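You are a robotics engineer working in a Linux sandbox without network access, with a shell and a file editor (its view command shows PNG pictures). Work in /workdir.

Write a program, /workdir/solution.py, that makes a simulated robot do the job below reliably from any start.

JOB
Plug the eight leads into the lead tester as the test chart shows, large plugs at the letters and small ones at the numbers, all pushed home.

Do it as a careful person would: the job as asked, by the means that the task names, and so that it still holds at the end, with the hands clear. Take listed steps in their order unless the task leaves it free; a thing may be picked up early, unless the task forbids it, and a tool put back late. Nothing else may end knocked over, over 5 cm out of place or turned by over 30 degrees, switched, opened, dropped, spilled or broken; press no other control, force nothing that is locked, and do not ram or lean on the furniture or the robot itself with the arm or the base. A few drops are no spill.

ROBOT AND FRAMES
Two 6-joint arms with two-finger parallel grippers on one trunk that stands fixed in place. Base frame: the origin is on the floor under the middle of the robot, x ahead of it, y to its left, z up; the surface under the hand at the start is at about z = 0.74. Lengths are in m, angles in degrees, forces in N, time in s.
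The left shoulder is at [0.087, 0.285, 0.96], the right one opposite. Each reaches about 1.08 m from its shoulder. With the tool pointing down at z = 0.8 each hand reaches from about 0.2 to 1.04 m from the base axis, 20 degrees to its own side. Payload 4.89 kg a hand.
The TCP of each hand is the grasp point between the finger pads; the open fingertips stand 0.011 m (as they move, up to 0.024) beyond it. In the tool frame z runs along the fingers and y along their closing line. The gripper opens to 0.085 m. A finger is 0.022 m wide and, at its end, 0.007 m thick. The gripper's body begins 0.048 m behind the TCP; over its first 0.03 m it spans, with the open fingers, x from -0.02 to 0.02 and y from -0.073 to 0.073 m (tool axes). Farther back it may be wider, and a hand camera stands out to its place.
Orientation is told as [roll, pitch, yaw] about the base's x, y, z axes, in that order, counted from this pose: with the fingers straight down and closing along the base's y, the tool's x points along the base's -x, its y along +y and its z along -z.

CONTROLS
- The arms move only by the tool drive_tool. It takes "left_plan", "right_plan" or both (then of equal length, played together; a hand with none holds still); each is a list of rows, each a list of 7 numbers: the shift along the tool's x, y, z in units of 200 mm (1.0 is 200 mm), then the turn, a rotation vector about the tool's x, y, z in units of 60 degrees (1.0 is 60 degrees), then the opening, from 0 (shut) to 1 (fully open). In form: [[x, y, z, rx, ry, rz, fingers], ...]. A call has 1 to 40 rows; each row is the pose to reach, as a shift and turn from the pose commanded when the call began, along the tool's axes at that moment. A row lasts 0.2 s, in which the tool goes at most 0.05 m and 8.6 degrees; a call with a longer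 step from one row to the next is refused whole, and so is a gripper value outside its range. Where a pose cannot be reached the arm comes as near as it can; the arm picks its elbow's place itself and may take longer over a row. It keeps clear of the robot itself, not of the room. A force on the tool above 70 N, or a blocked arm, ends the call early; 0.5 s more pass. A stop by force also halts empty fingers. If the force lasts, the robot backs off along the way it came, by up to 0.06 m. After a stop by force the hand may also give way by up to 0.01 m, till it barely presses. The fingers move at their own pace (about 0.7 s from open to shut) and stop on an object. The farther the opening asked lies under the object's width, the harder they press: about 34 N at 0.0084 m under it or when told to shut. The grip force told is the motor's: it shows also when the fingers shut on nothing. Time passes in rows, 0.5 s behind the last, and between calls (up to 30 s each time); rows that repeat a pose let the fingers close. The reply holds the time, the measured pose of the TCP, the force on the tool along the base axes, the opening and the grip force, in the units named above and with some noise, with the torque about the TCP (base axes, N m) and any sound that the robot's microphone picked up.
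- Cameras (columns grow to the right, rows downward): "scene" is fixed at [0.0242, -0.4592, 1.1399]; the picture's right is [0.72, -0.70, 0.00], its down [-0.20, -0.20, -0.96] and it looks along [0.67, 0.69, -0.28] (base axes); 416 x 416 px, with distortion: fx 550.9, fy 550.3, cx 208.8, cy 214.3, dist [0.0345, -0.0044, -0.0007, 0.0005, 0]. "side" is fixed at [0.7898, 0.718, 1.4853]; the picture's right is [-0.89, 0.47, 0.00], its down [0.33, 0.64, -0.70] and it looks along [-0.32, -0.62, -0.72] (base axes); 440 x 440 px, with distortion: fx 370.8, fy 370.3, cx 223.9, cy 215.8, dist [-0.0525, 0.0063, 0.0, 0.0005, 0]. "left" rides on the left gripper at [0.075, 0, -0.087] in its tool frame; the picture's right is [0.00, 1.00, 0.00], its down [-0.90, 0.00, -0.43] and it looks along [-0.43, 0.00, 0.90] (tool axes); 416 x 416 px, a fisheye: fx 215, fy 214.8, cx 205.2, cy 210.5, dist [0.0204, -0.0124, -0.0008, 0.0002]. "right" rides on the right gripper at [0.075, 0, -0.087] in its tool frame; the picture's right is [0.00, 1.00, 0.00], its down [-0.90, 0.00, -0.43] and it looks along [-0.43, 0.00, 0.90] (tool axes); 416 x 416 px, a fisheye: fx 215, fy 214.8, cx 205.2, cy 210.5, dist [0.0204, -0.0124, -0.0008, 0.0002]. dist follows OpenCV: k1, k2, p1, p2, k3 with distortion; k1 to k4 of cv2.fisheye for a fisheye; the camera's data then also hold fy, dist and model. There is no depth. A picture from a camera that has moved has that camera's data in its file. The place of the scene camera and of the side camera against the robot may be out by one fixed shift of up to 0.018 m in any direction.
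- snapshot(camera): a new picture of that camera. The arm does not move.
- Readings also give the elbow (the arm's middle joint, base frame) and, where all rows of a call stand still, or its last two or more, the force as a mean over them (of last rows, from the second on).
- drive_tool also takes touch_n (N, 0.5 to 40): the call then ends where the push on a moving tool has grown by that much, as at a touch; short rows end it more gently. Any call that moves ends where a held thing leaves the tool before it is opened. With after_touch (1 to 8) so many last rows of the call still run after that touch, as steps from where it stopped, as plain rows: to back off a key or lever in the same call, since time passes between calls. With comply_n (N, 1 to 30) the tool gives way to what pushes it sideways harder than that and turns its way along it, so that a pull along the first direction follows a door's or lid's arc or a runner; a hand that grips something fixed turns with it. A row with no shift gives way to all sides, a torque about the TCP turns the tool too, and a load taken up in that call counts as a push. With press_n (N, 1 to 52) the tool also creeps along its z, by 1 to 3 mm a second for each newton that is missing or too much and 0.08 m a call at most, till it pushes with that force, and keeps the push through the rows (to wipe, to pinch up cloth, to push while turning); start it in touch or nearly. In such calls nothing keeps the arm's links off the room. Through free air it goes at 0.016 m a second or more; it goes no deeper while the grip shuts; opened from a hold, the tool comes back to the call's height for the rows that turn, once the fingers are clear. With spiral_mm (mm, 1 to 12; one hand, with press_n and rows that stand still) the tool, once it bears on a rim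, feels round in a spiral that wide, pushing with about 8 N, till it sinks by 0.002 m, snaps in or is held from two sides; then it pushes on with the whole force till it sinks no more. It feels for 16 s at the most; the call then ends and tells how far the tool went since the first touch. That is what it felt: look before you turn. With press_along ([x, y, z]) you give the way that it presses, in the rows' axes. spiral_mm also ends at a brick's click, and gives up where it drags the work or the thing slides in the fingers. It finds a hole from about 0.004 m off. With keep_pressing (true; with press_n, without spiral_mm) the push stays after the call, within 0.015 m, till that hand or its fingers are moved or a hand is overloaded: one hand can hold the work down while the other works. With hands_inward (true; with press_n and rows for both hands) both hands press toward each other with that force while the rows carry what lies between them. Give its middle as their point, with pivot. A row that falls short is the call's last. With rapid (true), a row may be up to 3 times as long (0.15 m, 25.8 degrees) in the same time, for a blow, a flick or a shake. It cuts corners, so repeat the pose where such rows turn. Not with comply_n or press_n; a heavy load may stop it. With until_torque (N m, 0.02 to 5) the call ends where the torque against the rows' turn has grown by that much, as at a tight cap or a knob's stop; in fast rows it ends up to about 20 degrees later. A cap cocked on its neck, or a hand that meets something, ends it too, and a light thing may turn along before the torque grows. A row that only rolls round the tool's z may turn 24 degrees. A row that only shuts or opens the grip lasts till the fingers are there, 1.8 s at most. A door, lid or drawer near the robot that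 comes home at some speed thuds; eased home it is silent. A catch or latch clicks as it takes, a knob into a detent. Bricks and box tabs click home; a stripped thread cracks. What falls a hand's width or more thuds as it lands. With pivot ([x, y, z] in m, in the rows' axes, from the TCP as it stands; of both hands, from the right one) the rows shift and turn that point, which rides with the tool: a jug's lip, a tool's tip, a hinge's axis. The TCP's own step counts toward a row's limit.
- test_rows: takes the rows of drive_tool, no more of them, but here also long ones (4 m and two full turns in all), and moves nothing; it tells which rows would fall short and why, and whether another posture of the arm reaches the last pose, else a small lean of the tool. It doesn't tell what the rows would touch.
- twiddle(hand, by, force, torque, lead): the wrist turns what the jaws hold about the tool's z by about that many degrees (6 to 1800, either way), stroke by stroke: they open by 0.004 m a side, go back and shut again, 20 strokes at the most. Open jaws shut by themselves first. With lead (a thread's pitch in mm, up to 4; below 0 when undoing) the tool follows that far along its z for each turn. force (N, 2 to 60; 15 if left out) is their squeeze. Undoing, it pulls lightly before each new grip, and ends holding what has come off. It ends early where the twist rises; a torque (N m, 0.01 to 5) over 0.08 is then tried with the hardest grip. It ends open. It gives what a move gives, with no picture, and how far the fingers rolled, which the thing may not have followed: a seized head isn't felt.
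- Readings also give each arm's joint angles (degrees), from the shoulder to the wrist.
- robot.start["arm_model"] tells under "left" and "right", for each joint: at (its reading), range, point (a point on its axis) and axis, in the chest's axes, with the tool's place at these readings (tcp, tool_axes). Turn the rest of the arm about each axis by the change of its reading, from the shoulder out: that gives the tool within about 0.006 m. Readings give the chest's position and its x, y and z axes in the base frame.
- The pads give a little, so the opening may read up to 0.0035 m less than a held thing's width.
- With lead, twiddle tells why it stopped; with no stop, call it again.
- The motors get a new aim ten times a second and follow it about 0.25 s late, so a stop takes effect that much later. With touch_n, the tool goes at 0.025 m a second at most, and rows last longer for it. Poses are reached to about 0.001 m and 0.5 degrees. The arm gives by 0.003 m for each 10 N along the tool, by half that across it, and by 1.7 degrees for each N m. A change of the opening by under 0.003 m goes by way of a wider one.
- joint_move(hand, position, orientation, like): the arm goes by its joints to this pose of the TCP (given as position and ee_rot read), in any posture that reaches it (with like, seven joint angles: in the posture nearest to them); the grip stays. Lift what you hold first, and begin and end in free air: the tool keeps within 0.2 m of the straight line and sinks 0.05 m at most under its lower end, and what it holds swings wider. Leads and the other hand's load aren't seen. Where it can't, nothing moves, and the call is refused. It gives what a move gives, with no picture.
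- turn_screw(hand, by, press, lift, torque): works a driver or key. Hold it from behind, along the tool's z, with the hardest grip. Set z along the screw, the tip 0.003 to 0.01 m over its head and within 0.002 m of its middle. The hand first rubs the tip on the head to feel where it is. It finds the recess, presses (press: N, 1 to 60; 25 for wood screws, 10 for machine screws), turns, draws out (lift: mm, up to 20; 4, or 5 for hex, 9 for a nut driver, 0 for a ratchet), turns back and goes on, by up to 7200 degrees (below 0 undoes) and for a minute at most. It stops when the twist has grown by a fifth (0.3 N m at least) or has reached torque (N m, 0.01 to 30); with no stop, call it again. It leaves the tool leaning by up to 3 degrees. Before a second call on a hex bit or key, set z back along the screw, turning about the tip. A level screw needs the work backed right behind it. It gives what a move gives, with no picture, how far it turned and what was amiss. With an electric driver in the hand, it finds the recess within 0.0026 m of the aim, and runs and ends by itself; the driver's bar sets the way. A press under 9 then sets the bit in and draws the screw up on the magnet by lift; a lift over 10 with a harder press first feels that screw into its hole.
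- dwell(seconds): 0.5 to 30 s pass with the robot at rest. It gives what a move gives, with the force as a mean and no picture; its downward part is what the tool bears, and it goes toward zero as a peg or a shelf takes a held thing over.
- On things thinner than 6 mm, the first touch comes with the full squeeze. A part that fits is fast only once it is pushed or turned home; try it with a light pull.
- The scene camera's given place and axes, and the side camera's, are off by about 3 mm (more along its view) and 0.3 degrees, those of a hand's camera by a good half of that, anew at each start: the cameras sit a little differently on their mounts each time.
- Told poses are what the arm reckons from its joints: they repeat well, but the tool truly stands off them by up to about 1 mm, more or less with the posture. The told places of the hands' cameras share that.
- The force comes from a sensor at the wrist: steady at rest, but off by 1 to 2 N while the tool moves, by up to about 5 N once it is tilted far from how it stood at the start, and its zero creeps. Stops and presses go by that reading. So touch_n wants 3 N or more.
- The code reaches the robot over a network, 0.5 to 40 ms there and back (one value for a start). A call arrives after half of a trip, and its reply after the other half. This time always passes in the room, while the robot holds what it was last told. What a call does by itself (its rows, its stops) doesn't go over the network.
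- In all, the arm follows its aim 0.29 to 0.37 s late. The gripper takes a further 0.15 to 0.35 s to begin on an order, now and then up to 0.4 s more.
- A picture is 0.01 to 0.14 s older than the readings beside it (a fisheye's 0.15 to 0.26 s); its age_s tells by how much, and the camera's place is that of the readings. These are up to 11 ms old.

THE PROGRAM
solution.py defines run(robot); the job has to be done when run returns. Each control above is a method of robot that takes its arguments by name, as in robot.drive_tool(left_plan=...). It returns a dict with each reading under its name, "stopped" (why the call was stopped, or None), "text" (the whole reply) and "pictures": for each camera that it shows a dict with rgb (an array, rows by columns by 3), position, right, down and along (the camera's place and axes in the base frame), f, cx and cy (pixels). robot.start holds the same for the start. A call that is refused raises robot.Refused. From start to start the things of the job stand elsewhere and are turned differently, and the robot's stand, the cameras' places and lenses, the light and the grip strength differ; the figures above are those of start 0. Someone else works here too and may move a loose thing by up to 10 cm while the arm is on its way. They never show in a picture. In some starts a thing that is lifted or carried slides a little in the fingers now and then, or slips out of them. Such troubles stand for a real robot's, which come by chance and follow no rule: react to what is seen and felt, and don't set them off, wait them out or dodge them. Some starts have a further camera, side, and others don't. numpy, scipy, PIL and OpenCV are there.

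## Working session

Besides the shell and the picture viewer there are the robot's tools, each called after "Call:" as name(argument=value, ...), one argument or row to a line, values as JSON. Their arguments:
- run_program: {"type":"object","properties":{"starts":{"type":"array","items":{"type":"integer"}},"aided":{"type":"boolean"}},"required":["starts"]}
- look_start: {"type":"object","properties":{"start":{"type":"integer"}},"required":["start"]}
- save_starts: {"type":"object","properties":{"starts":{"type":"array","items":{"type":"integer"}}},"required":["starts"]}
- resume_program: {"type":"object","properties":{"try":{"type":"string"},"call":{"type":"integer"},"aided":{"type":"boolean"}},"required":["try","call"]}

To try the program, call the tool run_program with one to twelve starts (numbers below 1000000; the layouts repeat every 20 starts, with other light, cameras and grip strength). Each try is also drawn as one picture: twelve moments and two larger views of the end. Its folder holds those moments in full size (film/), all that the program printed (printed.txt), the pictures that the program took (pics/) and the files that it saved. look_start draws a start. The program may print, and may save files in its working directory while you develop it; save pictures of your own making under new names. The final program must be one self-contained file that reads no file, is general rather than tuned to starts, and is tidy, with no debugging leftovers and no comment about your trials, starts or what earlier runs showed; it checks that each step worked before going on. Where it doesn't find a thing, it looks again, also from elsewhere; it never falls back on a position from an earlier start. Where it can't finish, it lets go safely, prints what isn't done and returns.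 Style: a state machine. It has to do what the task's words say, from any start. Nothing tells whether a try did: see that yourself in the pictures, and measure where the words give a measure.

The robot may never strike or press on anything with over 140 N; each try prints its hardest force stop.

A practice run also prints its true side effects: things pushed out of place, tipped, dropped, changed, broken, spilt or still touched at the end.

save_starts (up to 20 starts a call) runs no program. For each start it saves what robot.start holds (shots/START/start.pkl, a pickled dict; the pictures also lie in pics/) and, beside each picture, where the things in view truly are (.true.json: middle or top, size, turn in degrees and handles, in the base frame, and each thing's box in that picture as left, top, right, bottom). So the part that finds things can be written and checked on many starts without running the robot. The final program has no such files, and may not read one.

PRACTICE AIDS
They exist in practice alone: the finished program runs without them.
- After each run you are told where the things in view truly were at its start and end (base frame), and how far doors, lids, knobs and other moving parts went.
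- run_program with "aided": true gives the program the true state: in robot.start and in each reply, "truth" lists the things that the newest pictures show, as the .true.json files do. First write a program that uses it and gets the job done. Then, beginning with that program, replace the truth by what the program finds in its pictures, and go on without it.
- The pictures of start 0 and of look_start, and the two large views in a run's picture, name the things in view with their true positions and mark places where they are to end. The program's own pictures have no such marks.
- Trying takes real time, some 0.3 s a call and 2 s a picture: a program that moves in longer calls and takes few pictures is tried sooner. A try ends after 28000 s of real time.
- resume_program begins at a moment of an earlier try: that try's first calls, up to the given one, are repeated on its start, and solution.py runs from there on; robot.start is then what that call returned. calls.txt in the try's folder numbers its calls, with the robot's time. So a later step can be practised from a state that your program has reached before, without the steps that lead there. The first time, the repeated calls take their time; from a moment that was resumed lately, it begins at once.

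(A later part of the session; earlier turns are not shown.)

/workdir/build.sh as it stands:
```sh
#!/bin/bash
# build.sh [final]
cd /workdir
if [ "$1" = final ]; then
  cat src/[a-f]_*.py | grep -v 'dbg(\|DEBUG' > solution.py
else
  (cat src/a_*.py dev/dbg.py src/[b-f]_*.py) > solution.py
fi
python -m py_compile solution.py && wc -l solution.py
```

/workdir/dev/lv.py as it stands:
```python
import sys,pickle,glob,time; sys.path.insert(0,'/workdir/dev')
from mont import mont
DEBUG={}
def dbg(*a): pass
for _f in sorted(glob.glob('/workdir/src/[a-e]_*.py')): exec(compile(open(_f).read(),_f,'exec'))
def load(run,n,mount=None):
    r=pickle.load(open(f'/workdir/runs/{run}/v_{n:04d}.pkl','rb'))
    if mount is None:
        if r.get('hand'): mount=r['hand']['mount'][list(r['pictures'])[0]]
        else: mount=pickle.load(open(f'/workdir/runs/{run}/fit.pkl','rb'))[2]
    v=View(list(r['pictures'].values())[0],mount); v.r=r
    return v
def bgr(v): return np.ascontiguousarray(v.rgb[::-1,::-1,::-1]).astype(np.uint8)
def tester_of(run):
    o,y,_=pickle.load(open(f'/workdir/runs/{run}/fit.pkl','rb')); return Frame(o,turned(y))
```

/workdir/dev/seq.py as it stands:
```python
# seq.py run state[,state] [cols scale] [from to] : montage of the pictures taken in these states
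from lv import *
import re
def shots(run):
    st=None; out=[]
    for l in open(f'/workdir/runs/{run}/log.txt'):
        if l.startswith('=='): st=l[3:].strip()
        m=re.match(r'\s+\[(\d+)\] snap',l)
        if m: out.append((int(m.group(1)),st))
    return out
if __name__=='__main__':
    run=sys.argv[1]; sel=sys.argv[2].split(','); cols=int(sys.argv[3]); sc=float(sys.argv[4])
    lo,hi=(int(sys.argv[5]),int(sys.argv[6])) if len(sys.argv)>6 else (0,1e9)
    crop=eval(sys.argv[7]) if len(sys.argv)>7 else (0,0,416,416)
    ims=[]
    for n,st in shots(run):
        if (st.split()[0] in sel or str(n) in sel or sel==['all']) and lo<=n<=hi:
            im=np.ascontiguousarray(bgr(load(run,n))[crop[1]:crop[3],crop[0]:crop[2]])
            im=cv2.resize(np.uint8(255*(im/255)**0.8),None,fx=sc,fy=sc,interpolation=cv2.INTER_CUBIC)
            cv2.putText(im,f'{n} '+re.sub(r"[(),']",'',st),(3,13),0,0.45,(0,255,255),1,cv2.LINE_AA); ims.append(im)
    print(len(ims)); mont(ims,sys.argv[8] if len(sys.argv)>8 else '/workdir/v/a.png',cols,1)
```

```bash
cd /workdir; grep -A12 "== topple" runs/017_start45/log.txt | cut -c1-260; cd dev; python seq.py 017_start45 inspect,let_go 5 0.75 0 999
```

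```text
== topple (5, 'large')
  [16] t=246.9 (11s) l n=12 {'touch_n': 6} p=[0.4771, 0.1278, 0.8141] r=[-57.7, 0.0, 34.7] F=[-2.4, -1.1, -1.6] w=0.0147  
  [17] t=247.8 (2s) l n=1  p=[0.4771, 0.1277, 0.8143] r=[-57.7, 0.0, 34.7] F=[-2.51, -1.17, -1.41] w=0.0147  
  [18] t=250.0 (5s) l n=8 {'touch_n': 4} p=[0.4772, 0.1278, 0.7794] r=[-57.7, 0.0, 34.7] F=[-2.5, -0.9, -1.4] w=0.0147  
== let_go (5, 'large')
  [19] snap left
  [20] t=251.6 (2s) l n=1  p=[0.4771, 0.1278, 0.7794] r=[-57.7, 0.0, 34.7] F=[-2.37, -1.07, -0.95] w=0.0227  
  [21] t=254.2 (2s) l n=10  p=[0.4577, 0.1558, 0.9023] r=[0.4, -0.1, 34.9] F=[0.2, -1.1, 0.0] w=0.0227  
== choose (5, 'large')
  [22] t=256.3 (1s) l n=7  p=[0.5281, 0.2684, 0.9039] r=[-0.1, 0.3, -0.1] F=[-0.18, -1.22, 0.37] w=0.0847  
  [23] snap left
    spot [-319  103] small 0.63 0.85 [24.48 24.32 24.59] None -123
    spot [-299  160] large 0.64 0.68 [0.48 0.48 0.48] None 35
--
== topple (5, 'large')
  [38] t=285.8 (6s) r n=12 {'touch_n': 6} p=[0.4873, 0.1301, 0.8133] r=[57.9, -0.2, 35.5] F=[-0.4, 0.4, 0.6] w=0.0147  
  [39] t=286.7 (1s) r n=1  p=[0.4872, 0.1301, 0.8131] r=[57.9, -0.2, 35.5] F=[-0.5, 0.37, 0.52] w=0.0147  
  [40] t=289.0 (4s) r n=8 {'touch_n': 4} p=[0.4873, 0.1301, 0.7784] r=[57.9, -0.2, 35.5] F=[-0.7, 0.5, 0.9] w=0.0147  
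== let_go (5, 'large')
  [41] snap right
  [42] t=290.7 (3s) r n=1  p=[0.4873, 0.1301, 0.7783] r=[57.9, -0.2, 35.5] F=[-0.82, 0.51, 0.95] w=0.0227  
  [43] t=293.4 (3s) r n=10  p=[0.5069, 0.1017, 0.8995] r=[0.0, -0.2, 35.1] F=[-0.2, -0.1, -0.3] w=0.0227  
== choose (5, 'large')
  [44] t=295.5 (2s) r n=7  p=[0.5274, 0.2677, 0.9025] r=[-0.3, 0.1, 0.0] F=[0.05, 0.35, -0.14] w=0.0851  
  [45] snap right
    spot [-306  128] small 0.63 0.64 [1.74 1.7  1.66] None -115
    spot [-318   10] large 0.64 0.63 [0.99 0.99 0.99] None -19
9
```

View /workdir/v/a.png

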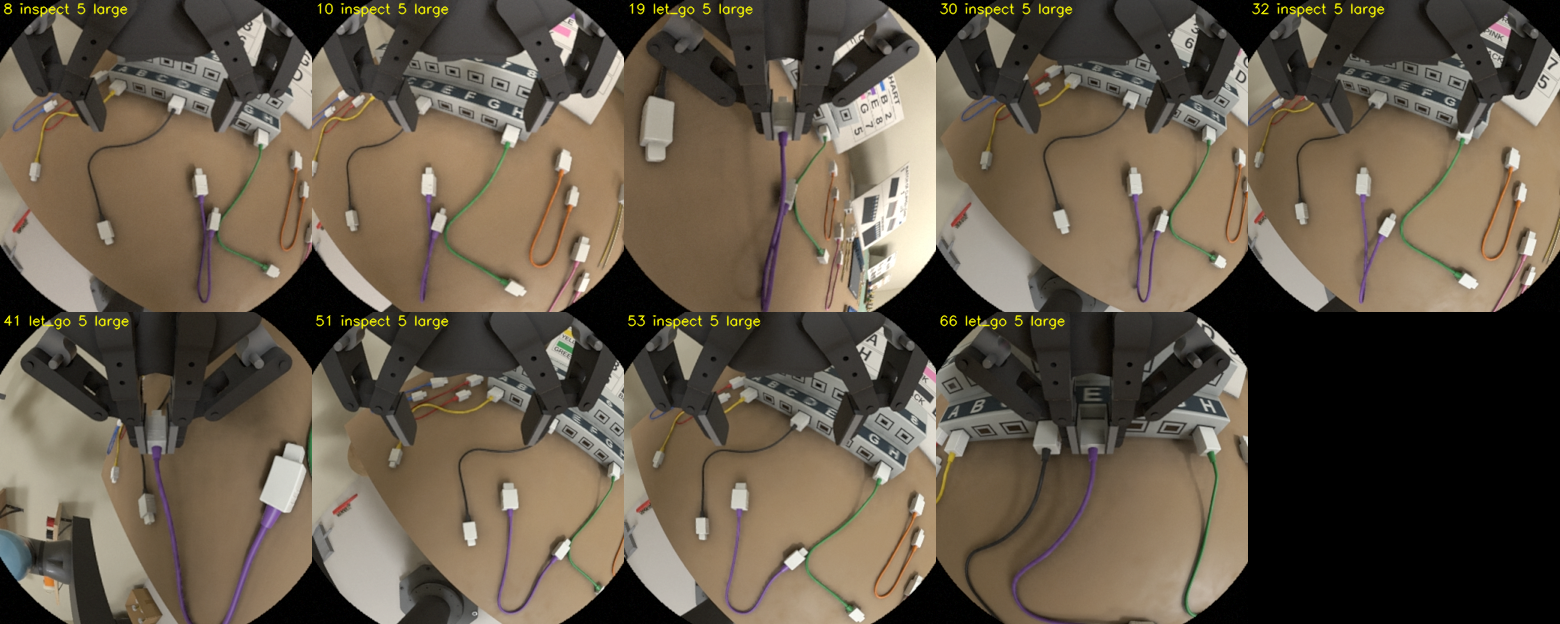

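```bash
cd /workdir; ./build.sh
```

```text
1196 solution.py
```

Call:
run_program(
  starts=[46,47,51,56,44,40],
)

```text
start 46: the program ran to its end; ended at 850 s after 397 calls; force stops 0; side effects: none; picture: runs/018_start46/film.png
truly, at the start (base frame, m): red test lead middle [0.479, 0.325, 0.743]; red lead large plug middle [0.58, 0.342, 0.747], turned -87.0 degrees; red lead small plug middle [0.532, 0.309, 0.746], turned -87.0 degrees; orange test lead middle [0.576, -0.106, 0.748]; orange lead large plug middle [0.669, -0.149, 0.747], turned -123.0 degrees; orange lead small plug middle [0.612, -0.148, 0.746], turned -123.0 degrees; yellow test lead middle [0.494, 0.205, 0.743]; yellow lead large plug middle [0.594, 0.185, 0.747], turned -107.0 degrees; yellow lead small plug middle [0.539, 0.171, 0.746], turned -107.0 degrees; green test lead middle [0.512, 0.016, 0.743]; green lead large plug middle [0.612, 0.035, 0.747], turned -86.0 degrees; green lead small plug middle [0.566, 0.002, 0.746], turned -86.0 degrees; blue test lead middle [0.44, 0.419, 0.743]; blue lead large plug middle [0.541, 0.406, 0.747], turned -104.0 degrees; blue lead small plug middle [0.486, 0.389, 0.746], turned -104.0 degrees; purple test lead middle [0.449, 0.063, 0.743]
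truly, at the end (base frame, m): red test lead middle [0.616, 0.271, 0.784]; red lead large plug middle [0.655, 0.206, 0.761], turned -94.0 degrees; red lead small plug middle [0.693, 0.28, 0.808], turned -91.0 degrees; orange test lead middle [0.615, 0.156, 0.788]; orange lead large plug middle [0.65, 0.092, 0.761], turned -94.0 degrees; orange lead small plug middle [0.688, 0.166, 0.807], turned -91.0 degrees; yellow test lead middle [0.602, 0.228, 0.786]; yellow lead large plug middle [0.658, 0.281, 0.761], turned -92.0 degrees; yellow lead small plug middle [0.69, 0.204, 0.808], turned -92.0 degrees; green test lead middle [0.607, 0.08, 0.781]; green lead large plug middle [0.648, 0.016, 0.761], turned -94.0 degrees; green lead small plug middle [0.686, 0.09, 0.807], turned -92.0 degrees; blue test lead middle [0.626, 0.231, 0.781]; blue lead large plug middle [0.656, 0.244, 0.761], turned -93.0 degrees; blue lead small plug middle [0.691, 0.242, 0.807], turned -91.0 degrees; purple test lead middle [0.599, 0.056, 0.778]
15 
Yl l -72 34 7 | -15 0 -3 0.96 w 0.0201  lane 24 0.2 c11.1 -> -207 38 [ 1.7 0.2 1.7 snap ] 
Ul l -117 -58 7 | 14 0 -1 0.98 w 0.0201  lane 8 0.155 c0.1 -> -181 -60 [ 1.2 0.7 0.9 snap ] 
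Gl l -49 -115 7 | 7 -1 -1 0.98 w 0.0201  lane 8 0.17 c0.8 -> -196 -176 [ 1.4 0.4 0.7 snap ] 
Kl l -73 117 7 | -2 -3 -1 0.98 w 0.0201  lane 8 0.2 c1.0 -> -225 -28 [ -2.5 1.8 0.5  ] [ 2.6 0.8 2.6 snap ] 
Rl l -93 191 7 | 6 -1 -1 0.98 w 0.0204  lane -32 0.2 c0.4 -> -216 136 [ -0.1 0.6 0.5 snap ] 
Bl l -134 254 7 | -11 1 -2 0.97 w 0.0201  lane -48 0.2 c0.5 -> -191 219 [ 1.8 0.5 0.8 snap ] 
Pl l -16 -222 7 | -5 0 -1 0.98 w 0.0201  lane 0 0.2 c0.8 -> -230 -117 [ 0.6 0.4 0.6 snap ] 
Ol r 14 -297 8 | -28 -1 -3 0.95 w 0.0201  lane 64 0.2 c1.7 -> -115 -238 [ 1.4 1.0 2.2 snap ] 
Os r -97 -179 5 | -46 0 -4 0.97 w 0.015  [ 3.4 0.7 0.6 snap ] 
Ps r -228 -108 6 | -127 -2 0 0.99 w 0.0153  [ 1.6 1.0 1.3 snap ] 
Bs l -185 231 6 | 173 0 0 0.98 w 0.0153  [ 2.5 0.1 0.2 snap ] 
Rs l -209 148 6 | -167 0 -1 0.99 w 0.015  [ 1.8 0.5 -0.2 snap ] 
Ks l -214 -36 5 | -114 -2 0 0.99 w 0.015  [ 2.4 0.4 0.6 snap ] 
Gs l -181 -177 5 | -95 -1 0 0.99 w 0.015  [ 1.8 0.3 0.7 snap ] 
Us l -179 -67 6 | -98 -1 1 0.99 w 0.015  [ 2.7 0.2 0.4 snap ] 
Ys l -197 47 6 | -101 0 0 0.99 w 0.015  [ 3.1 0.1 0.2 snap ] 
All plugs are home.

start 47: the program ran to its end; ended at 1211 s after 576 calls; force stops 0; side effects: power lead was pushed out of place; power lead was pushed out of place; picture: runs/018_start47/film.png
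truly, at the start (base frame, m): red test lead middle [0.508, 0.378, 0.743]; red lead large plug middle [0.605, 0.41, 0.747], turned -78.0 degrees; red lead small plug middle [0.563, 0.371, 0.746], turned -78.0 degrees; orange test lead middle [0.431, -0.069, 0.743]; orange lead large plug middle [0.53, -0.091, 0.747], turned -109.0 degrees; orange lead small plug middle [0.474, -0.103, 0.746], turned -109.0 degrees; yellow test lead middle [0.463, 0.21, 0.744]; yellow lead large plug middle [0.558, 0.17, 0.747], turned -120.0 degrees; yellow lead small plug middle [0.5, 0.169, 0.746], turned -117.0 degrees; green test lead middle [0.509, -0.011, 0.743]; green lead large plug middle [0.582, 0.06, 0.747], turned -52.0 degrees; green lead small plug middle [0.562, 0.006, 0.746], turned -52.0 degrees; blue test lead middle [0.322, 0.36, 0.743]; blue lead large plug middle [0.424, 0.37, 0.747], turned -91.0 degrees; blue lead small plug middle [0.375, 0.341, 0.746], turned -91.0 degrees; purple test lead middle [0.447, 0.095, 0.743]
truly, at the end (base frame, m): red test lead middle [0.581, 0.227, 0.781]; red lead large plug middle [0.62, 0.163, 0.761], turned -90.0 degrees; red lead small plug middle [0.653, 0.239, 0.807], turned -88.0 degrees; orange test lead middle [0.579, 0.11, 0.79]; orange lead large plug middle [0.622, 0.049, 0.761], turned -91.0 degrees; orange lead small plug middle [0.655, 0.125, 0.808], turned -88.0 degrees; yellow test lead middle [0.569, 0.178, 0.79]; yellow lead large plug middle [0.618, 0.238, 0.761], turned -88.0 degrees; yellow lead small plug middle [0.655, 0.163, 0.807], turned -89.0 degrees; green test lead middle [0.57, 0.02, 0.782]; green lead large plug middle [0.623, -0.027, 0.761], turned -90.0 degrees; green lead small plug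 middle [0.657, 0.049, 0.808], turned -89.0 degrees; blue test lead middle [0.567, 0.183, 0.786]; blue lead large plug middle [0.619, 0.201, 0.761], turned -90.0 degrees; blue lead small plug middle [0.654, 0.2, 0.807], turned -87.0 degrees; purple test lead middle [0.574, 0.013, 0.769]
16 
Gl l -52 -45 8 | 37 0 -1 0.99 w 0.0201  lane -8 0.155 c1.7 -> -187 -136 [ 1.2 0.1 1.0 snap ] 
Ul l -86 9 7 | 4 -1 -3 0.97 w 0.0201  lane 8 0.2 c0.6 -> -225 -66 [ 2.3 0.1 0.7 snap ] 
Yl l -75 65 8 | -31 0 -3 0.97 w 0.0201  lane 24 0.2 c4.6 -> -207 38 [ 0.4 0.4 1.0 snap ] 
Kl unfound 5 l -93 149 -18 | -53 64 -35 0.57 doubt comb -0.025 
Ol l -106 -195 8 | -19 1 -4 0.96 w 0.0201  lane 48 0.2 c1.4 -> -158 -211 gate blocked 4 
Ol r -134 -87 14 | 22 -13 4 0.96 w 0.0205  lane 48 0.2 c1.3 -> -158 -211 [ -1.7 1.3 -0.1 snap ] 
Pl r -188 -270 8 | -5 -1 -2 0.95 w 0.0201  lane 48 0.2 c0.8 -> -158 -249 [ 0.3 0.8 0.0 snap ] 
Bl l -206 267 7 | -1 1 -3 0.97 w 0.0201  lane -24 0.2 c0.0 -> -225 150 [ 1.7 0.8 -0.3 snap ] 
Kl unfound 13 r -163 93 3 | -114 44 -7 0.64 doubt comb 0.045 
Rl l -25 305 7 | 12 -1 -3 0.97 w 0.0201  lane -8 0.2 c0.3 -> -231 61 [ 1.7 0.2 -0.5 snap ] 
Kl r -68 -419 11 | -180 -4 7 0.87 blocked -3 comb 
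Kl r -3 -372 11 | 179 -4 10 0.88 w 0.0201  shift  
Kl r -68 -419 11 | -180 -4 7 0.88 w 0.0201  lane -8 0.185 c1.5 -> -217 21 gate blocked 35 
Kl l -106 -22 12 | -181 -4 6 0.92 w 0.0221  comb 0.045 
Kl r -75 -31 13 | 154 -3 7 0.89 w 0.0221  shift  
Rs l -231 73 6 | -140 0 1 0.99 w 0.0152  [ 0.3 -0.4 0.5 snap ] 
Bs l -227 167 6 | -162 -3 0 0.99 w 0.0149  [ -0.3 0.7 1.1 snap ] 
Ps l -143 -222 6 | -72 -2 -6 0.93 w 0.0152  [ 2.9 -0.3 3.1 snap ] 
Os l -141 -184 6 | -74 0 -4 0.98 w 0.0152  [ 0.4 0.2 0.3 snap ] 
Ys l -169 99 7 | -106 1 -1 0.99 w 0.0149  [ 0.7 0.1 0.4 snap ] 
Us l -207 -48 6 | -119 -2 1 0.99 w 0.0149  [ 1.2 -0.2 0.3 snap ] 
Gs l -225 -190 7 | -120 -1 0 0.99 w 0.0149  [ 1.0 -0.1 1.3 snap ] 
Not done: no plug is home in 5, D

start 51: the program ran to its end; ended at 821 s after 383 calls; force stops 0; side effects: none; picture: runs/018_start51/film.png
truly, at the start (base frame, m): red test lead middle [0.52, 0.424, 0.743]; red lead large plug middle [0.623, 0.424, 0.747], turned -96.0 degrees; red lead small plug middle [0.571, 0.399, 0.746], turned -96.0 degrees; orange test lead middle [0.408, -0.103, 0.743]; orange lead large plug middle [0.51, -0.093, 0.747], turned -91.0 degrees; orange lead small plug middle [0.461, -0.122, 0.746], turned -91.0 degrees; yellow test lead middle [0.362, 0.135, 0.743]; yellow lead large plug middle [0.464, 0.133, 0.747], turned -97.0 degrees; yellow lead small plug middle [0.412, 0.109, 0.746], turned -97.0 degrees; green test lead middle [0.456, 0.021, 0.743]; green lead large plug middle [0.557, 0.035, 0.747], turned -90.0 degrees; green lead small plug middle [0.509, 0.005, 0.746], turned -90.0 degrees; blue test lead middle [0.42, 0.299, 0.744]; blue lead large plug middle [0.513, 0.345, 0.747], turned -68.0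 degrees; blue lead small plug middle [0.475, 0.297, 0.746], turned -70.0 degrees; purple test lead middle [0.387, 0.064, 0.743]
truly, at the end (base frame, m): red test lead middle [0.552, 0.218, 0.782]; red lead large plug middle [0.598, 0.16, 0.761], turned -87.0 degrees; red lead small plug middle [0.626, 0.238, 0.807], turned -84.0 degrees; orange test lead middle [0.562, 0.106, 0.785]; orange lead large plug middle [0.607, 0.046, 0.761], turned -87.0 degrees; orange lead small plug middle [0.636, 0.124, 0.807], turned -85.0 degrees; yellow test lead middle [0.566, 0.202, 0.78]; yellow lead large plug middle [0.591, 0.235, 0.761], turned -87.0 degrees; yellow lead small plug middle [0.633, 0.162, 0.807], turned -85.0 degrees; green test lead middle [0.568, 0.03, 0.776]; green lead large plug middle [0.613, -0.03, 0.761], turned -88.0 degrees; green lead small plug middle [0.642, 0.049, 0.808], turned -86.0 degrees; blue test lead middle [0.541, 0.193, 0.795]; blue lead large plug middle [0.595, 0.198, 0.761], turned -87.0 degrees; blue lead small plug middle [0.63, 0.2, 0.808], turned -85.0 degrees; purple test lead middle [0.558, 0.006, 0.784]
16 
Kl l -60 137 6 | -22 -3 -1 0.97 w 0.0199  lane -32 0.2 c0.5 -> -216 98 [ 1.3 -0.1 0.5 snap ] 
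Bl l -83 248 7 | 18 1 -1 0.98 w 0.0199  lane -40 0.2 c0.2 -> -205 198 [ 0.1 -0.1 0.8 snap ] 
Yl l -148 41 6 | -12 -1 -1 0.98 w 0.0199  lane -64 0.17 c0.7 -> -142 268 [ 0.8 0.1 0.5 snap ] 
Ul l -129 -21 8 | -6 -1 0 0.98 w 0.0199  lane -8 0.2 c1.5 -> -231 -15 [ 0.8 -0.1 0.7 snap ] 
Gl l -63 -64 8 | -4 -1 -1 0.98 w 0.0199  lane -8 0.2 c0.9 -> -231 -129 [ 1.8 -0.0 1.0 snap ] 
Rl l 32 319 8 | -11 0 -2 0.97 w 0.0199  lane -8 0.17 c1.3 -> -202 56 [ 1.0 0.2 1.1 snap ] 
Ol l -120 -188 7 | -5 0 -2 0.97 w 0.0199  lane 32 0.17 c0.4 -> -168 -158 [ 1.2 0.1 0.6 snap ] 
Pl l -91 -308 8 | -20 -2 -3 0.95 w 0.0199  lane 40 0.2 c0.2 -> -177 -231 [ 1.8 0.1 1.4 snap ] 
Ps l -162 -213 7 | -82 -1 -2 0.97 w 0.0149  [ 2.7 0.2 1.6 snap ] 
Os l -157 -142 7 | -77 2 -1 0.98 w 0.0151  [ 0.9 -0.2 1.3 snap ] 
Rs l -195 73 6 | -130 3 1 0.99 w 0.0149  [ -0.3 0.4 1.3 snap ] 
Gs l -225 -117 5 | -139 -1 -1 0.99 w 0.0149  [ 0.6 0.2 1.2 snap ] 
Us l -224 -13 6 | -133 -3 0 0.99 w 0.0151  [ 1.7 0.4 1.2 snap ] 
Ys l -145 271 6 | 169 2 0 0.99 w 0.0151  [ -1.5 -1.0 0.0 snap ] 
Bs l -196 210 4 | -178 -2 -1 0.99 w 0.0149  [ -0.5 0.3 0.6 snap ] 
Ks l -211 109 5 | -165 -3 -1 0.99 w 0.0151  [ 0.7 -0.9 0.7 snap ] 
All plugs are home.

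start 56: the program ran to its end; ended at 826 s after 381 calls; force stops 0; side effects: none; picture: runs/018_start56/film.png
truly, at the start (base frame, m): red test lead middle [0.412, 0.367, 0.743]; red lead large plug middle [0.508, 0.329, 0.747], turned -123.0 degrees; red lead small plug middle [0.45, 0.33, 0.746], turned -123.0 degrees; orange test lead middle [0.335, -0.107, 0.743]; orange lead large plug middle [0.42, -0.05, 0.747], turned -63.0 degrees; orange lead small plug middle [0.391, -0.099, 0.746], turned -63.0 degrees; yellow test lead middle [0.248, 0.14, 0.743]; yellow lead large plug middle [0.349, 0.129, 0.747], turned -103.0 degrees; yellow lead small plug middle [0.295, 0.11, 0.746], turned -103.0 degrees; green test lead middle [0.387, 0.004, 0.743]; green lead large plug middle [0.478, 0.051, 0.747], turned -69.0 degrees; green lead small plug middle [0.443, 0.005, 0.746], turned -69.0 degrees; blue test lead middle [0.259, 0.433, 0.743]; blue lead large plug middle [0.359, 0.411, 0.747], turned -109.0 degrees; blue lead small plug middle [0.303, 0.398, 0.746], turned -109.0 degrees; purple test lead middle [0.253, 0.047, 0.743]
truly, at the end (base frame, m): red test lead middle [0.486, 0.177, 0.773]; red lead large plug middle [0.527, 0.139, 0.761], turned -95.0 degrees; red lead small plug middle [0.567, 0.212, 0.808], turned -93.0 degrees; orange test lead middle [0.486, 0.091, 0.782]; orange lead large plug middle [0.52, 0.025, 0.761], turned -95.0 degrees; orange lead small plug middle [0.56, 0.098, 0.807], turned -93.0 degrees; yellow test lead middle [0.475, 0.16, 0.784]; yellow lead large plug middle [0.532, 0.214, 0.761], turned -93.0 degrees; yellow lead small plug middle [0.562, 0.136, 0.807], turned -92.0 degrees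; green test lead middle [0.469, 0.006, 0.782]; green lead large plug middle [0.515, -0.051, 0.761], turned -95.0 degrees; green lead small plug middle [0.555, 0.022, 0.808], turned -94.0 degrees; blue test lead middle [0.496, 0.176, 0.774]; blue lead large plug middle [0.53, 0.177, 0.761], turned -95.0 degrees; blue lead small plug middle [0.565, 0.174, 0.808], turned -93.0 degrees; purple test lead middle [0.467, -0.008, 0.781]
16 
Gl l -57 -33 7 | 25 -2 0 0.98 w 0.0199  lane -8 0.155 c2.8 -> -187 -136 [ 0.9 -0.3 0.9 snap ] 
Kl l -72 115 7 | 9 -2 0 0.98 w 0.0199  lane -32 0.2 c0.5 -> -216 98 [ 1.7 -0.7 0.1 snap ] 
Rl l -44 246 7 | -30 0 -1 0.98 w 0.0199  lane -48 0.2 c0.7 -> -191 181 [ 1.5 -0.6 0.6 snap ] 
Bl l -198 319 7 | -15 0 -2 0.96 w 0.0199  lane -64 0.2 c1.1 -> -155 257 [ 1.8 -0.3 1.0 snap ] 
Yl l -190 37 7 | -9 0 0 0.98 w 0.0199  lane -16 0.2 c1.4 -> -230 162 [ 1.2 -0.5 0.4 snap ] 
Ul l -182 -28 7 | 7 -1 1 0.99 w 0.0199  lane 0 0.2 c0.0 -> -230 -41 [ 1.2 -0.6 0.4 snap ] 
Ol l -108 -137 6 | 32 0 0 0.97 w 0.0199  lane 8 0.2 c1.2 -> -225 -104 [ 1.9 -0.5 1.0 snap ] 
Pl l -19 -214 8 | -11 0 -1 0.95 w 0.0199  lane 32 0.2 c0.7 -> -193 -211 [ 0.3 -0.8 0.1 snap ] 
Ps l -181 -213 5 | -104 -2 2 0.99 w 0.0151  [ 0.9 -0.7 0.6 snap ] 
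Os l -207 -101 5 | -110 0 -2 0.98 w 0.0151  [ 1.9 -1.0 0.6 snap ] 
Us l -226 -32 5 | -127 -1 -2 0.99 w 0.0151  [ 2.0 -0.6 0.7 snap ] 
Ys l -223 176 8 | -145 12 0 0.98 w 0.0149  [ 1.8 -0.8 -0.2 snap ] 
Bs l -138 267 6 | 148 1 0 0.98 w 0.0149  [ 1.9 -0.8 0.6 snap ] 
Rs l -187 192 5 | 162 0 1 0.98 w 0.0149  [ 1.5 -1.0 0.4 snap ] 
Ks l -209 105 5 | -163 -3 -1 0.98 w 0.0151  [ 1.8 -1.1 0.5 snap ] 
Gs l -220 -150 5 | -122 -1 -2 0.99 w 0.0149  [ 1.6 -0.7 0.8 snap ] 
All plugs are home.

start 44: the program ran to its end; ended at 834 s after 383 calls; force stops 0; side effects: none; picture: runs/018_start44/film.png
truly, at the start (base frame, m): red test lead middle [0.386, 0.349, 0.743]; red lead large plug middle [0.488, 0.364, 0.747], turned -88.0 degrees; red lead small plug middle [0.44, 0.332, 0.746], turned -88.0 degrees; orange test lead middle [0.431, -0.015, 0.743]; orange lead large plug middle [0.533, -0.028, 0.747], turned -108.0 degrees; orange lead small plug middle [0.477, -0.041, 0.746], turned -108.0 degrees; yellow test lead middle [0.363, 0.22, 0.743]; yellow lead large plug middle [0.459, 0.185, 0.747], turned -116.0 degrees; yellow lead small plug middle [0.402, 0.18, 0.746], turned -116.0 degrees; green test lead middle [0.361, 0.036, 0.743]; green lead large plug middle [0.463, 0.038, 0.747], turned -95.0 degrees; green lead small plug middle [0.412, 0.013, 0.746], turned -95.0 degrees; blue test lead middle [0.446, 0.439, 0.743]; blue lead large plug middle [0.548, 0.446, 0.747], turned -92.0 degrees; blue lead small plug middle [0.498, 0.418, 0.746], turned -92.0 degrees; purple test lead middle [0.403, 0.135, 0.743]
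truly, at the end (base frame, m): red test lead middle [0.517, 0.298, 0.782]; red lead large plug middle [0.552, 0.232, 0.761], turned -96.0 degrees; red lead small plug middle [0.593, 0.304, 0.808], turned -94.0 degrees; orange test lead middle [0.509, 0.184, 0.785]; orange lead large plug middle [0.544, 0.118, 0.761], turned -96.0 degrees; orange lead small plug middle [0.584, 0.192, 0.806], turned -96.0 degrees; yellow test lead middle [0.526, 0.264, 0.78]; yellow lead large plug middle [0.558, 0.308, 0.761], turned -95.0 degrees; yellow lead small plug middle [0.587, 0.229, 0.808], turned -94.0 degrees; green test lead middle [0.5, 0.107, 0.78]; green lead large plug middle [0.538, 0.042, 0.761], turned -96.0 degrees; green lead small plug middle [0.579, 0.115, 0.807], turned -93.0 degrees; blue test lead middle [0.522, 0.26, 0.78]; blue lead large plug middle [0.555, 0.27, 0.761], turned -95.0 degrees; blue lead small plug middle [0.59, 0.267, 0.808], turned -93.0 degrees; purple test lead middle [0.49, 0.086, 0.783]
16 
Kl l -74 78 8 | -6 -2 0 0.97 w 0.0201  lane -32 0.155 c1.9 -> -178 74 [ 0.9 -0.4 0.9 snap ] 
Rl l -88 184 7 | 7 -1 -1 0.98 w 0.0201  lane -32 0.2 c0.3 -> -216 136 [ 0.6 -0.6 0.5 snap ] 
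Bl l -34 271 7 | 2 1 -2 0.97 w 0.0201  lane -48 0.2 c0.5 -> -191 219 [ 1.6 0.1 0.4 snap ] 
Yl l -103 4 7 | -22 0 0 0.98 w 0.0201  lane -64 0.155 c2.0 -> -135 254 [ -0.0 0.0 0.6 snap ] 
Ul l -54 -69 7 | -17 -1 0 0.98 w 0.0201  lane 0 0.155 c0.0 -> -185 -41 [ 1.1 -0.1 0.3 snap ] 
Ol l -12 -203 7 | -14 0 -1 0.98 w 0.0201  lane 8 0.2 c0.5 -> -225 -104 [ 1.1 -0.1 1.1 snap ] 
Gl l -87 -142 7 | -1 -2 0 0.98 w 0.0201  lane 16 0.155 c0.4 -> -174 -192 [ 2.2 -0.3 1.3 snap ] 
Pl l 69 -256 7 | -25 -1 -1 0.97 w 0.0201  lane 16 0.2 c1.4 -> -218 -167 [ 2.0 -0.0 0.3 snap ] 
Ps l -214 -166 5 | -137 -2 -2 0.99 w 0.0149  [ 3.2 -0.0 0.5 snap ] 
Gs l -167 -192 5 | -84 -1 0 0.99 w 0.0152  [ 3.6 -0.2 1.2 snap ] 
Os l -208 -100 5 | -117 -1 -1 0.99 w 0.0149  [ 1.1 1.6 2.2 snap ] 
Us l -179 -51 5 | -99 -1 0 0.99 w 0.0152  [ 2.7 -0.3 0.5 snap ] 
Ys l -150 255 6 | 182 1 0 0.99 w 0.0149  [ 2.1 -0.1 0.7 snap ] 
Bs l -182 231 6 | 173 0 1 0.98 w 0.0152  [ 0.9 0.3 0.5 snap ] 
Rs l -210 145 6 | -166 -1 1 0.99 w 0.0152  [ 3.0 -0.4 0.4 snap ] 
Ks l -188 62 6 | -134 -1 -2 0.99 w 0.0152  [ 2.3 0.1 0.5 snap ] 
All plugs are home.

start 40: the program ran to its end; ended at 845 s after 385 calls; force stops 0; side effects: none; picture: runs/018_start40/film.png
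truly, at the start (base frame, m): red test lead middle [0.59, 0.415, 0.743]; red lead large plug middle [0.692, 0.405, 0.747], turned -114.0 degrees; red lead small plug middle [0.635, 0.398, 0.746], turned -114.0 degrees; orange test lead middle [0.514, -0.019, 0.743]; orange lead large plug middle [0.611, -0.041, 0.747], turned -128.0 degrees; orange lead small plug middle [0.553, -0.035, 0.746], turned -128.0 degrees; yellow test lead middle [0.425, 0.185, 0.743]; yellow lead large plug middle [0.525, 0.208, 0.747], turned -83.0 degrees; yellow lead small plug middle [0.48, 0.173, 0.746], turned -83.0 degrees; green test lead middle [0.435, 0.012, 0.743]; green lead large plug middle [0.534, 0.038, 0.747], turned -82.0 degrees; green lead small plug middle [0.49, 0.001, 0.746], turned -82.0 degrees; blue test lead middle [0.492, 0.466, 0.743]; blue lead large plug middle [0.594, 0.457, 0.747], turned -102.0 degrees; blue lead small plug middle [0.539, 0.437, 0.746], turned -102.0 degrees; purple test lead middle [0.426, 0.102, 0.743]
truly, at the end (base frame, m): red test lead middle [0.644, 0.294, 0.774]; red lead large plug middle [0.667, 0.247, 0.761], turned -115.0 degrees; red lead small plug middle [0.728, 0.303, 0.808], turned -113.0 degrees; orange test lead middle [0.597, 0.186, 0.806]; orange lead large plug middle [0.622, 0.143, 0.761], turned -115.0 degrees; orange lead small plug middle [0.684, 0.198, 0.808], turned -112.0 degrees; yellow test lead middle [0.624, 0.283, 0.786]; yellow lead large plug middle [0.696, 0.316, 0.761], turned -112.0 degrees; yellow lead small plug middle [0.698, 0.233, 0.808], turned -112.0 degrees; green test lead middle [0.577, 0.146, 0.781]; green lead large plug middle [0.592, 0.073, 0.761], turned -115.0 degrees; green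 lead small plug middle [0.654, 0.128, 0.807], turned -112.0 degrees; blue test lead middle [0.651, 0.294, 0.777]; blue lead large plug middle [0.681, 0.282, 0.761], turned -115.0 degrees; blue lead small plug middle [0.714, 0.268, 0.808], turned -113.0 degrees; purple test lead middle [0.56, 0.129, 0.781]
16 
Kl l -153 89 7 | 37 -2 1 0.98 w 0.0198  lane -8 0.2 c0.0 -> -231 23 [ -0.0 -0.8 0.8 snap ] 
Rl l -53 213 7 | -1 0 1 0.98 w 0.0198  lane -24 0.185 c0.3 -> -211 106 [ 1.3 0.0 0.4 snap ] 
Bl l -163 221 7 | 12 0 1 0.98 w 0.0198  lane -40 0.2 c0.2 -> -205 198 [ 1.1 -0.3 0.1 snap ] 
Yl l -128 -34 6 | 30 -1 1 0.98 w 0.0198  lane -16 0.155 c1.0 -> -186 150 [ 0.7 -0.6 0.4 snap ] 
Ul l -96 -109 7 | 31 0 1 0.98 w 0.0198  lane 8 0.155 c0.0 -> -181 -60 [ 1.6 0.1 0.9 snap ] 
Ol l 50 -229 7 | -15 0 0 0.97 w 0.0198  lane 24 0.2 c0.1 -> -207 -152 [ 0.9 -0.5 1.0 snap ] 
Gl l -52 -187 7 | 32 -1 1 0.98 w 0.0198  lane 40 0.185 c0.4 -> -165 -260 [ 1.7 -0.3 1.4 snap ] 
Pl l 130 -233 7 | 42 -2 1 0.98 w 0.0198  lane -8 0.2 c1.1 -> -231 -91 [ 0.6 -0.4 1.0 snap ] 
Ps l -236 -79 6 | -140 -1 -3 0.99 w 0.0154 0.0147 [ -0.1 -0.0 0.7 snap ] 
Gs l -155 -247 5 | -76 -1 0 0.98 w 0.0147  [ 0.9 -0.0 1.1 snap ] 
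Os l -208 -146 5 | -146 -1 -2 0.98 w 0.0154 0.0147 [ -0.4 -0.1 1.4 snap ] 
Us l -165 -72 5 | -86 -1 0 0.99 w 0.0154  [ 0.1 -0.6 0.6 snap ] 
Ys l -178 167 6 | -127 3 -2 0.98 w 0.0147  [ -1.4 -0.2 0.8 snap ] 
Bs l -199 212 6 | 181 1 -2 0.98 w 0.0154  [ -1.3 -0.4 0.9 snap ] 
Rs l -220 100 5 | 188 0 -2 0.99 w 0.0154  [ -0.8 -0.4 1.0 snap ] 
Ks l -226 26 5 | -133 -1 -3 0.98 w 0.0147  [ 0.1 -0.4 0.7 snap ] 
All plugs are home.
```

```bash
cd /workdir/dev; python seq.py 018_start47 choose,find_plug,inspect 6 0.72 76 150 "(40,60,376,396)"; grep -n "fit \[" ../runs/018_start47/log.txt | sed -n 4,16p; awk '/== find_plug \(7, .large/{c++} c==1' ../runs/018_start47/log.txt | grep "spot\|snap" | awk '$1!="spot" || $(NF-1)!="None" || ($5>0.75)' | head -60
```

```text
26
365:    fit [0.54   0.2533 0.7222] [-52.  64. -35.] 0.575 [0.89 0.87 0.8 ]
405:    fit [ 0.5315 -0.0912  0.7481] [-19.   1.  -4.] 0.959 [0.87 0.51 0.28]
461:    fit [0.5017 0.0173 0.754 ] [ 23. -13.   4.] 0.962 [0.88 0.51 0.26]
514:    fit [ 0.4495 -0.1664  0.7477] [-4. -1. -2.] 0.946 [0.87 0.52 0.67]
567:    fit [0.4261 0.3701 0.7473] [-1.  1. -3.] 0.967 [0.3  0.45 0.76]
700:    fit [0.4707 0.197  0.7429] [-113.   44.   -7.] 0.638 [0.48 0.46 0.43]
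737:    fit [0.6069 0.41   0.7474] [12. -1. -3.] 0.972 [0.72 0.27 0.24]
832:    fit [ 0.5714 -0.3145  0.7508] [-180.   -4.    7.] 0.874 [0.4  0.33 0.25]
879:    fit [ 0.6362 -0.2666  0.7515] [180.  -4.  10.] 0.877 [0.39 0.32 0.24]
925:    fit [ 0.5715 -0.3142  0.751 ] [-180.   -4.    7.] 0.878 [0.39 0.32 0.24]
986:    fit [0.5295 0.0817 0.7523] [-181.   -4.    6.] 0.92 [0.4  0.34 0.24]
1040:    fit [0.5602 0.0738 0.7526] [154.  -3.   7.] 0.893 [0.49 0.42 0.3 ]
1076:    fit [0.403  0.1758 0.746 ] [-140.   -0.    1.] 0.993 [0.64 0.23 0.19]
  [106] snap left
    spot [-255  239] small 0.97 0.99 [0.35 0.49 0.8 ] 4 -1
    spot [-204  268] large 0.98 0.99 [0.36 0.48 0.8 ] 4 -1
    spot [-184   66] small 0.97 0.99 [0.77 0.64 0.19] 2 -96
    spot [-154   88] small 0.98 0.98 [0.34 0.33 0.33] 7 71
    spot [-104  139] small 0.89 0.9 [0.48 0.39 0.31] 7 -23
    spot [-95 159] small 0.78 0.79 [0.58 0.48 0.39] None -31
    spot [-62 267] small 0.99 0.99 [0.74 0.28 0.25] 0 11
    spot [-20 306] large 0.99 0.99 [0.66 0.26 0.23] 0 11
  [108] snap left
    spot [-98 160] small 0.8 0.8 [0.67 0.57 0.49] None 153
    spot [-63 268] small 0.99 0.99 [0.76 0.33 0.32] 0 11
    spot [-22 305] large 0.99 0.99 [0.78 0.31 0.29] 0 12
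  [110] snap left
    spot [-339  257] small 0.83 0.81 [0.89 0.99 1.25] None -91
    spot [-339  283] small 0.81 0.89 [0.86 0.92 1.08] None 84
    spot [-339   41] small 0.68 0.96 [0.18 0.15 0.13] 7 -86
    spot [-253  238] small 0.98 0.99 [0.37 0.51 0.84] 4 -1
    spot [-203  267] large 0.98 0.99 [0.36 0.49 0.83] 4 -1
    spot [-183   65] small 0.98 0.99 [0.79 0.66 0.21] 2 -97
    spot [-153   89] small 0.98 0.98 [0.31 0.29 0.28] 7 71
    spot [-102  138] small 0.93 0.93 [0.49 0.4  0.32] 7 -24
    spot [-94 158] small 0.81 0.84 [0.5  0.41 0.32] 7 -29
    spot [-63 266] small 0.98 0.99 [0.68 0.24 0.21] 0 11
  [112] snap left
    spot [-218  -56] small 0.98 0.99 [0.42 0.28 0.55] 5 -118
    spot [-185 -146] small 0.95 0.99 [0.25 0.46 0.27] 3 -102
    spot [-183   67] small 0.98 0.99 [0.8  0.68 0.25] 2 -97
    spot [-162 -210] small 0.92 0.98 [0.63 0.37 0.23] 1 -20
    spot [-153   91] small 0.98 0.98 [0.23 0.21 0.19] 7 71
    spot [-102  142] small 0.87 0.86 [0.53 0.43 0.33] 7 157
    spot [-104 -201] large 0.94 0.98 [0.65 0.37 0.21] 1 -20
  [114] snap left
    spot [-343 -128] small 0.76 0.73 [0.98 0.98 0.98] None -94
    spot [-235 -297] small 0.97 0.98 [0.86 0.55 0.66] 6 -4
    spot [-219  -57] small 0.97 0.99 [0.45 0.32 0.52] 5 -118
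    spot [-185 -272] large 0.95 0.96 [0.87 0.55 0.68] 6 -4
    spot [-184 -146] small 0.97 0.99 [0.26 0.45 0.26] 3 -102
    spot [-158 -208] small 0.96 0.98 [0.92 0.56 0.33] 1 -19
    spot [-100 -197] large 0.96 0.99 [0.87 0.5  0.27] 1 -20
  [116] snap left
    spot [-158 -206] small 0.96 0.98 [0.87 0.52 0.28] 1 -19
    spot [-104 -193] large 0.96 0.98 [0.89 0.52 0.28] 1 -19
    spot [ -67 -425] large 0.83 0.85 [0.58 0.5  0.41] None -177
    spot [   1 -376] large 0.87 0.89 [0.63 0.52 0.4 ] None -184
  [118] snap left
    spot [-219  -54] small 0.95 0.99 [0.39 0.27 0.47] 5 -117
    spot [-189 -274] large 0.91 0.95 [0.8  0.52 0.59] 6 -4
    spot [-186 -144] small 0.96 0.99 [0.23 0.41 0.23] 3 -103
    spot [-160 -209] small 0.95 0.98 [0.75 0.44 0.26] 1 -19
    spot [-102 -197] large 0.94 0.96 [0.77 0.45 0.27] 1 -19
  [120] snap left
    spot [-185   67] small 0.97 0.97 [0.71 0.59 0.19] 2 -98
    spot [-155   89] small 0.98 0.99 [0.28 0.27 0.26] 7 71
    spot [-104  142] small 0.88 0.88 [0.53 0.43 0.34] 7 159
    spot [-96 162] small 0.78 0.76 [0.63 0.52 0.42] None 154
    spot [-63 266] small 0.99 1.0 [0.73 0.3  0.27] 0 12
  [122] snap left
    spot [-253  238] small 0.98 0.98 [0.36 0.49 0.8 ] 4 -1
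    spot [-203  267] large 0.98 0.98 [0.3  0.45 0.77] 4 -1
```

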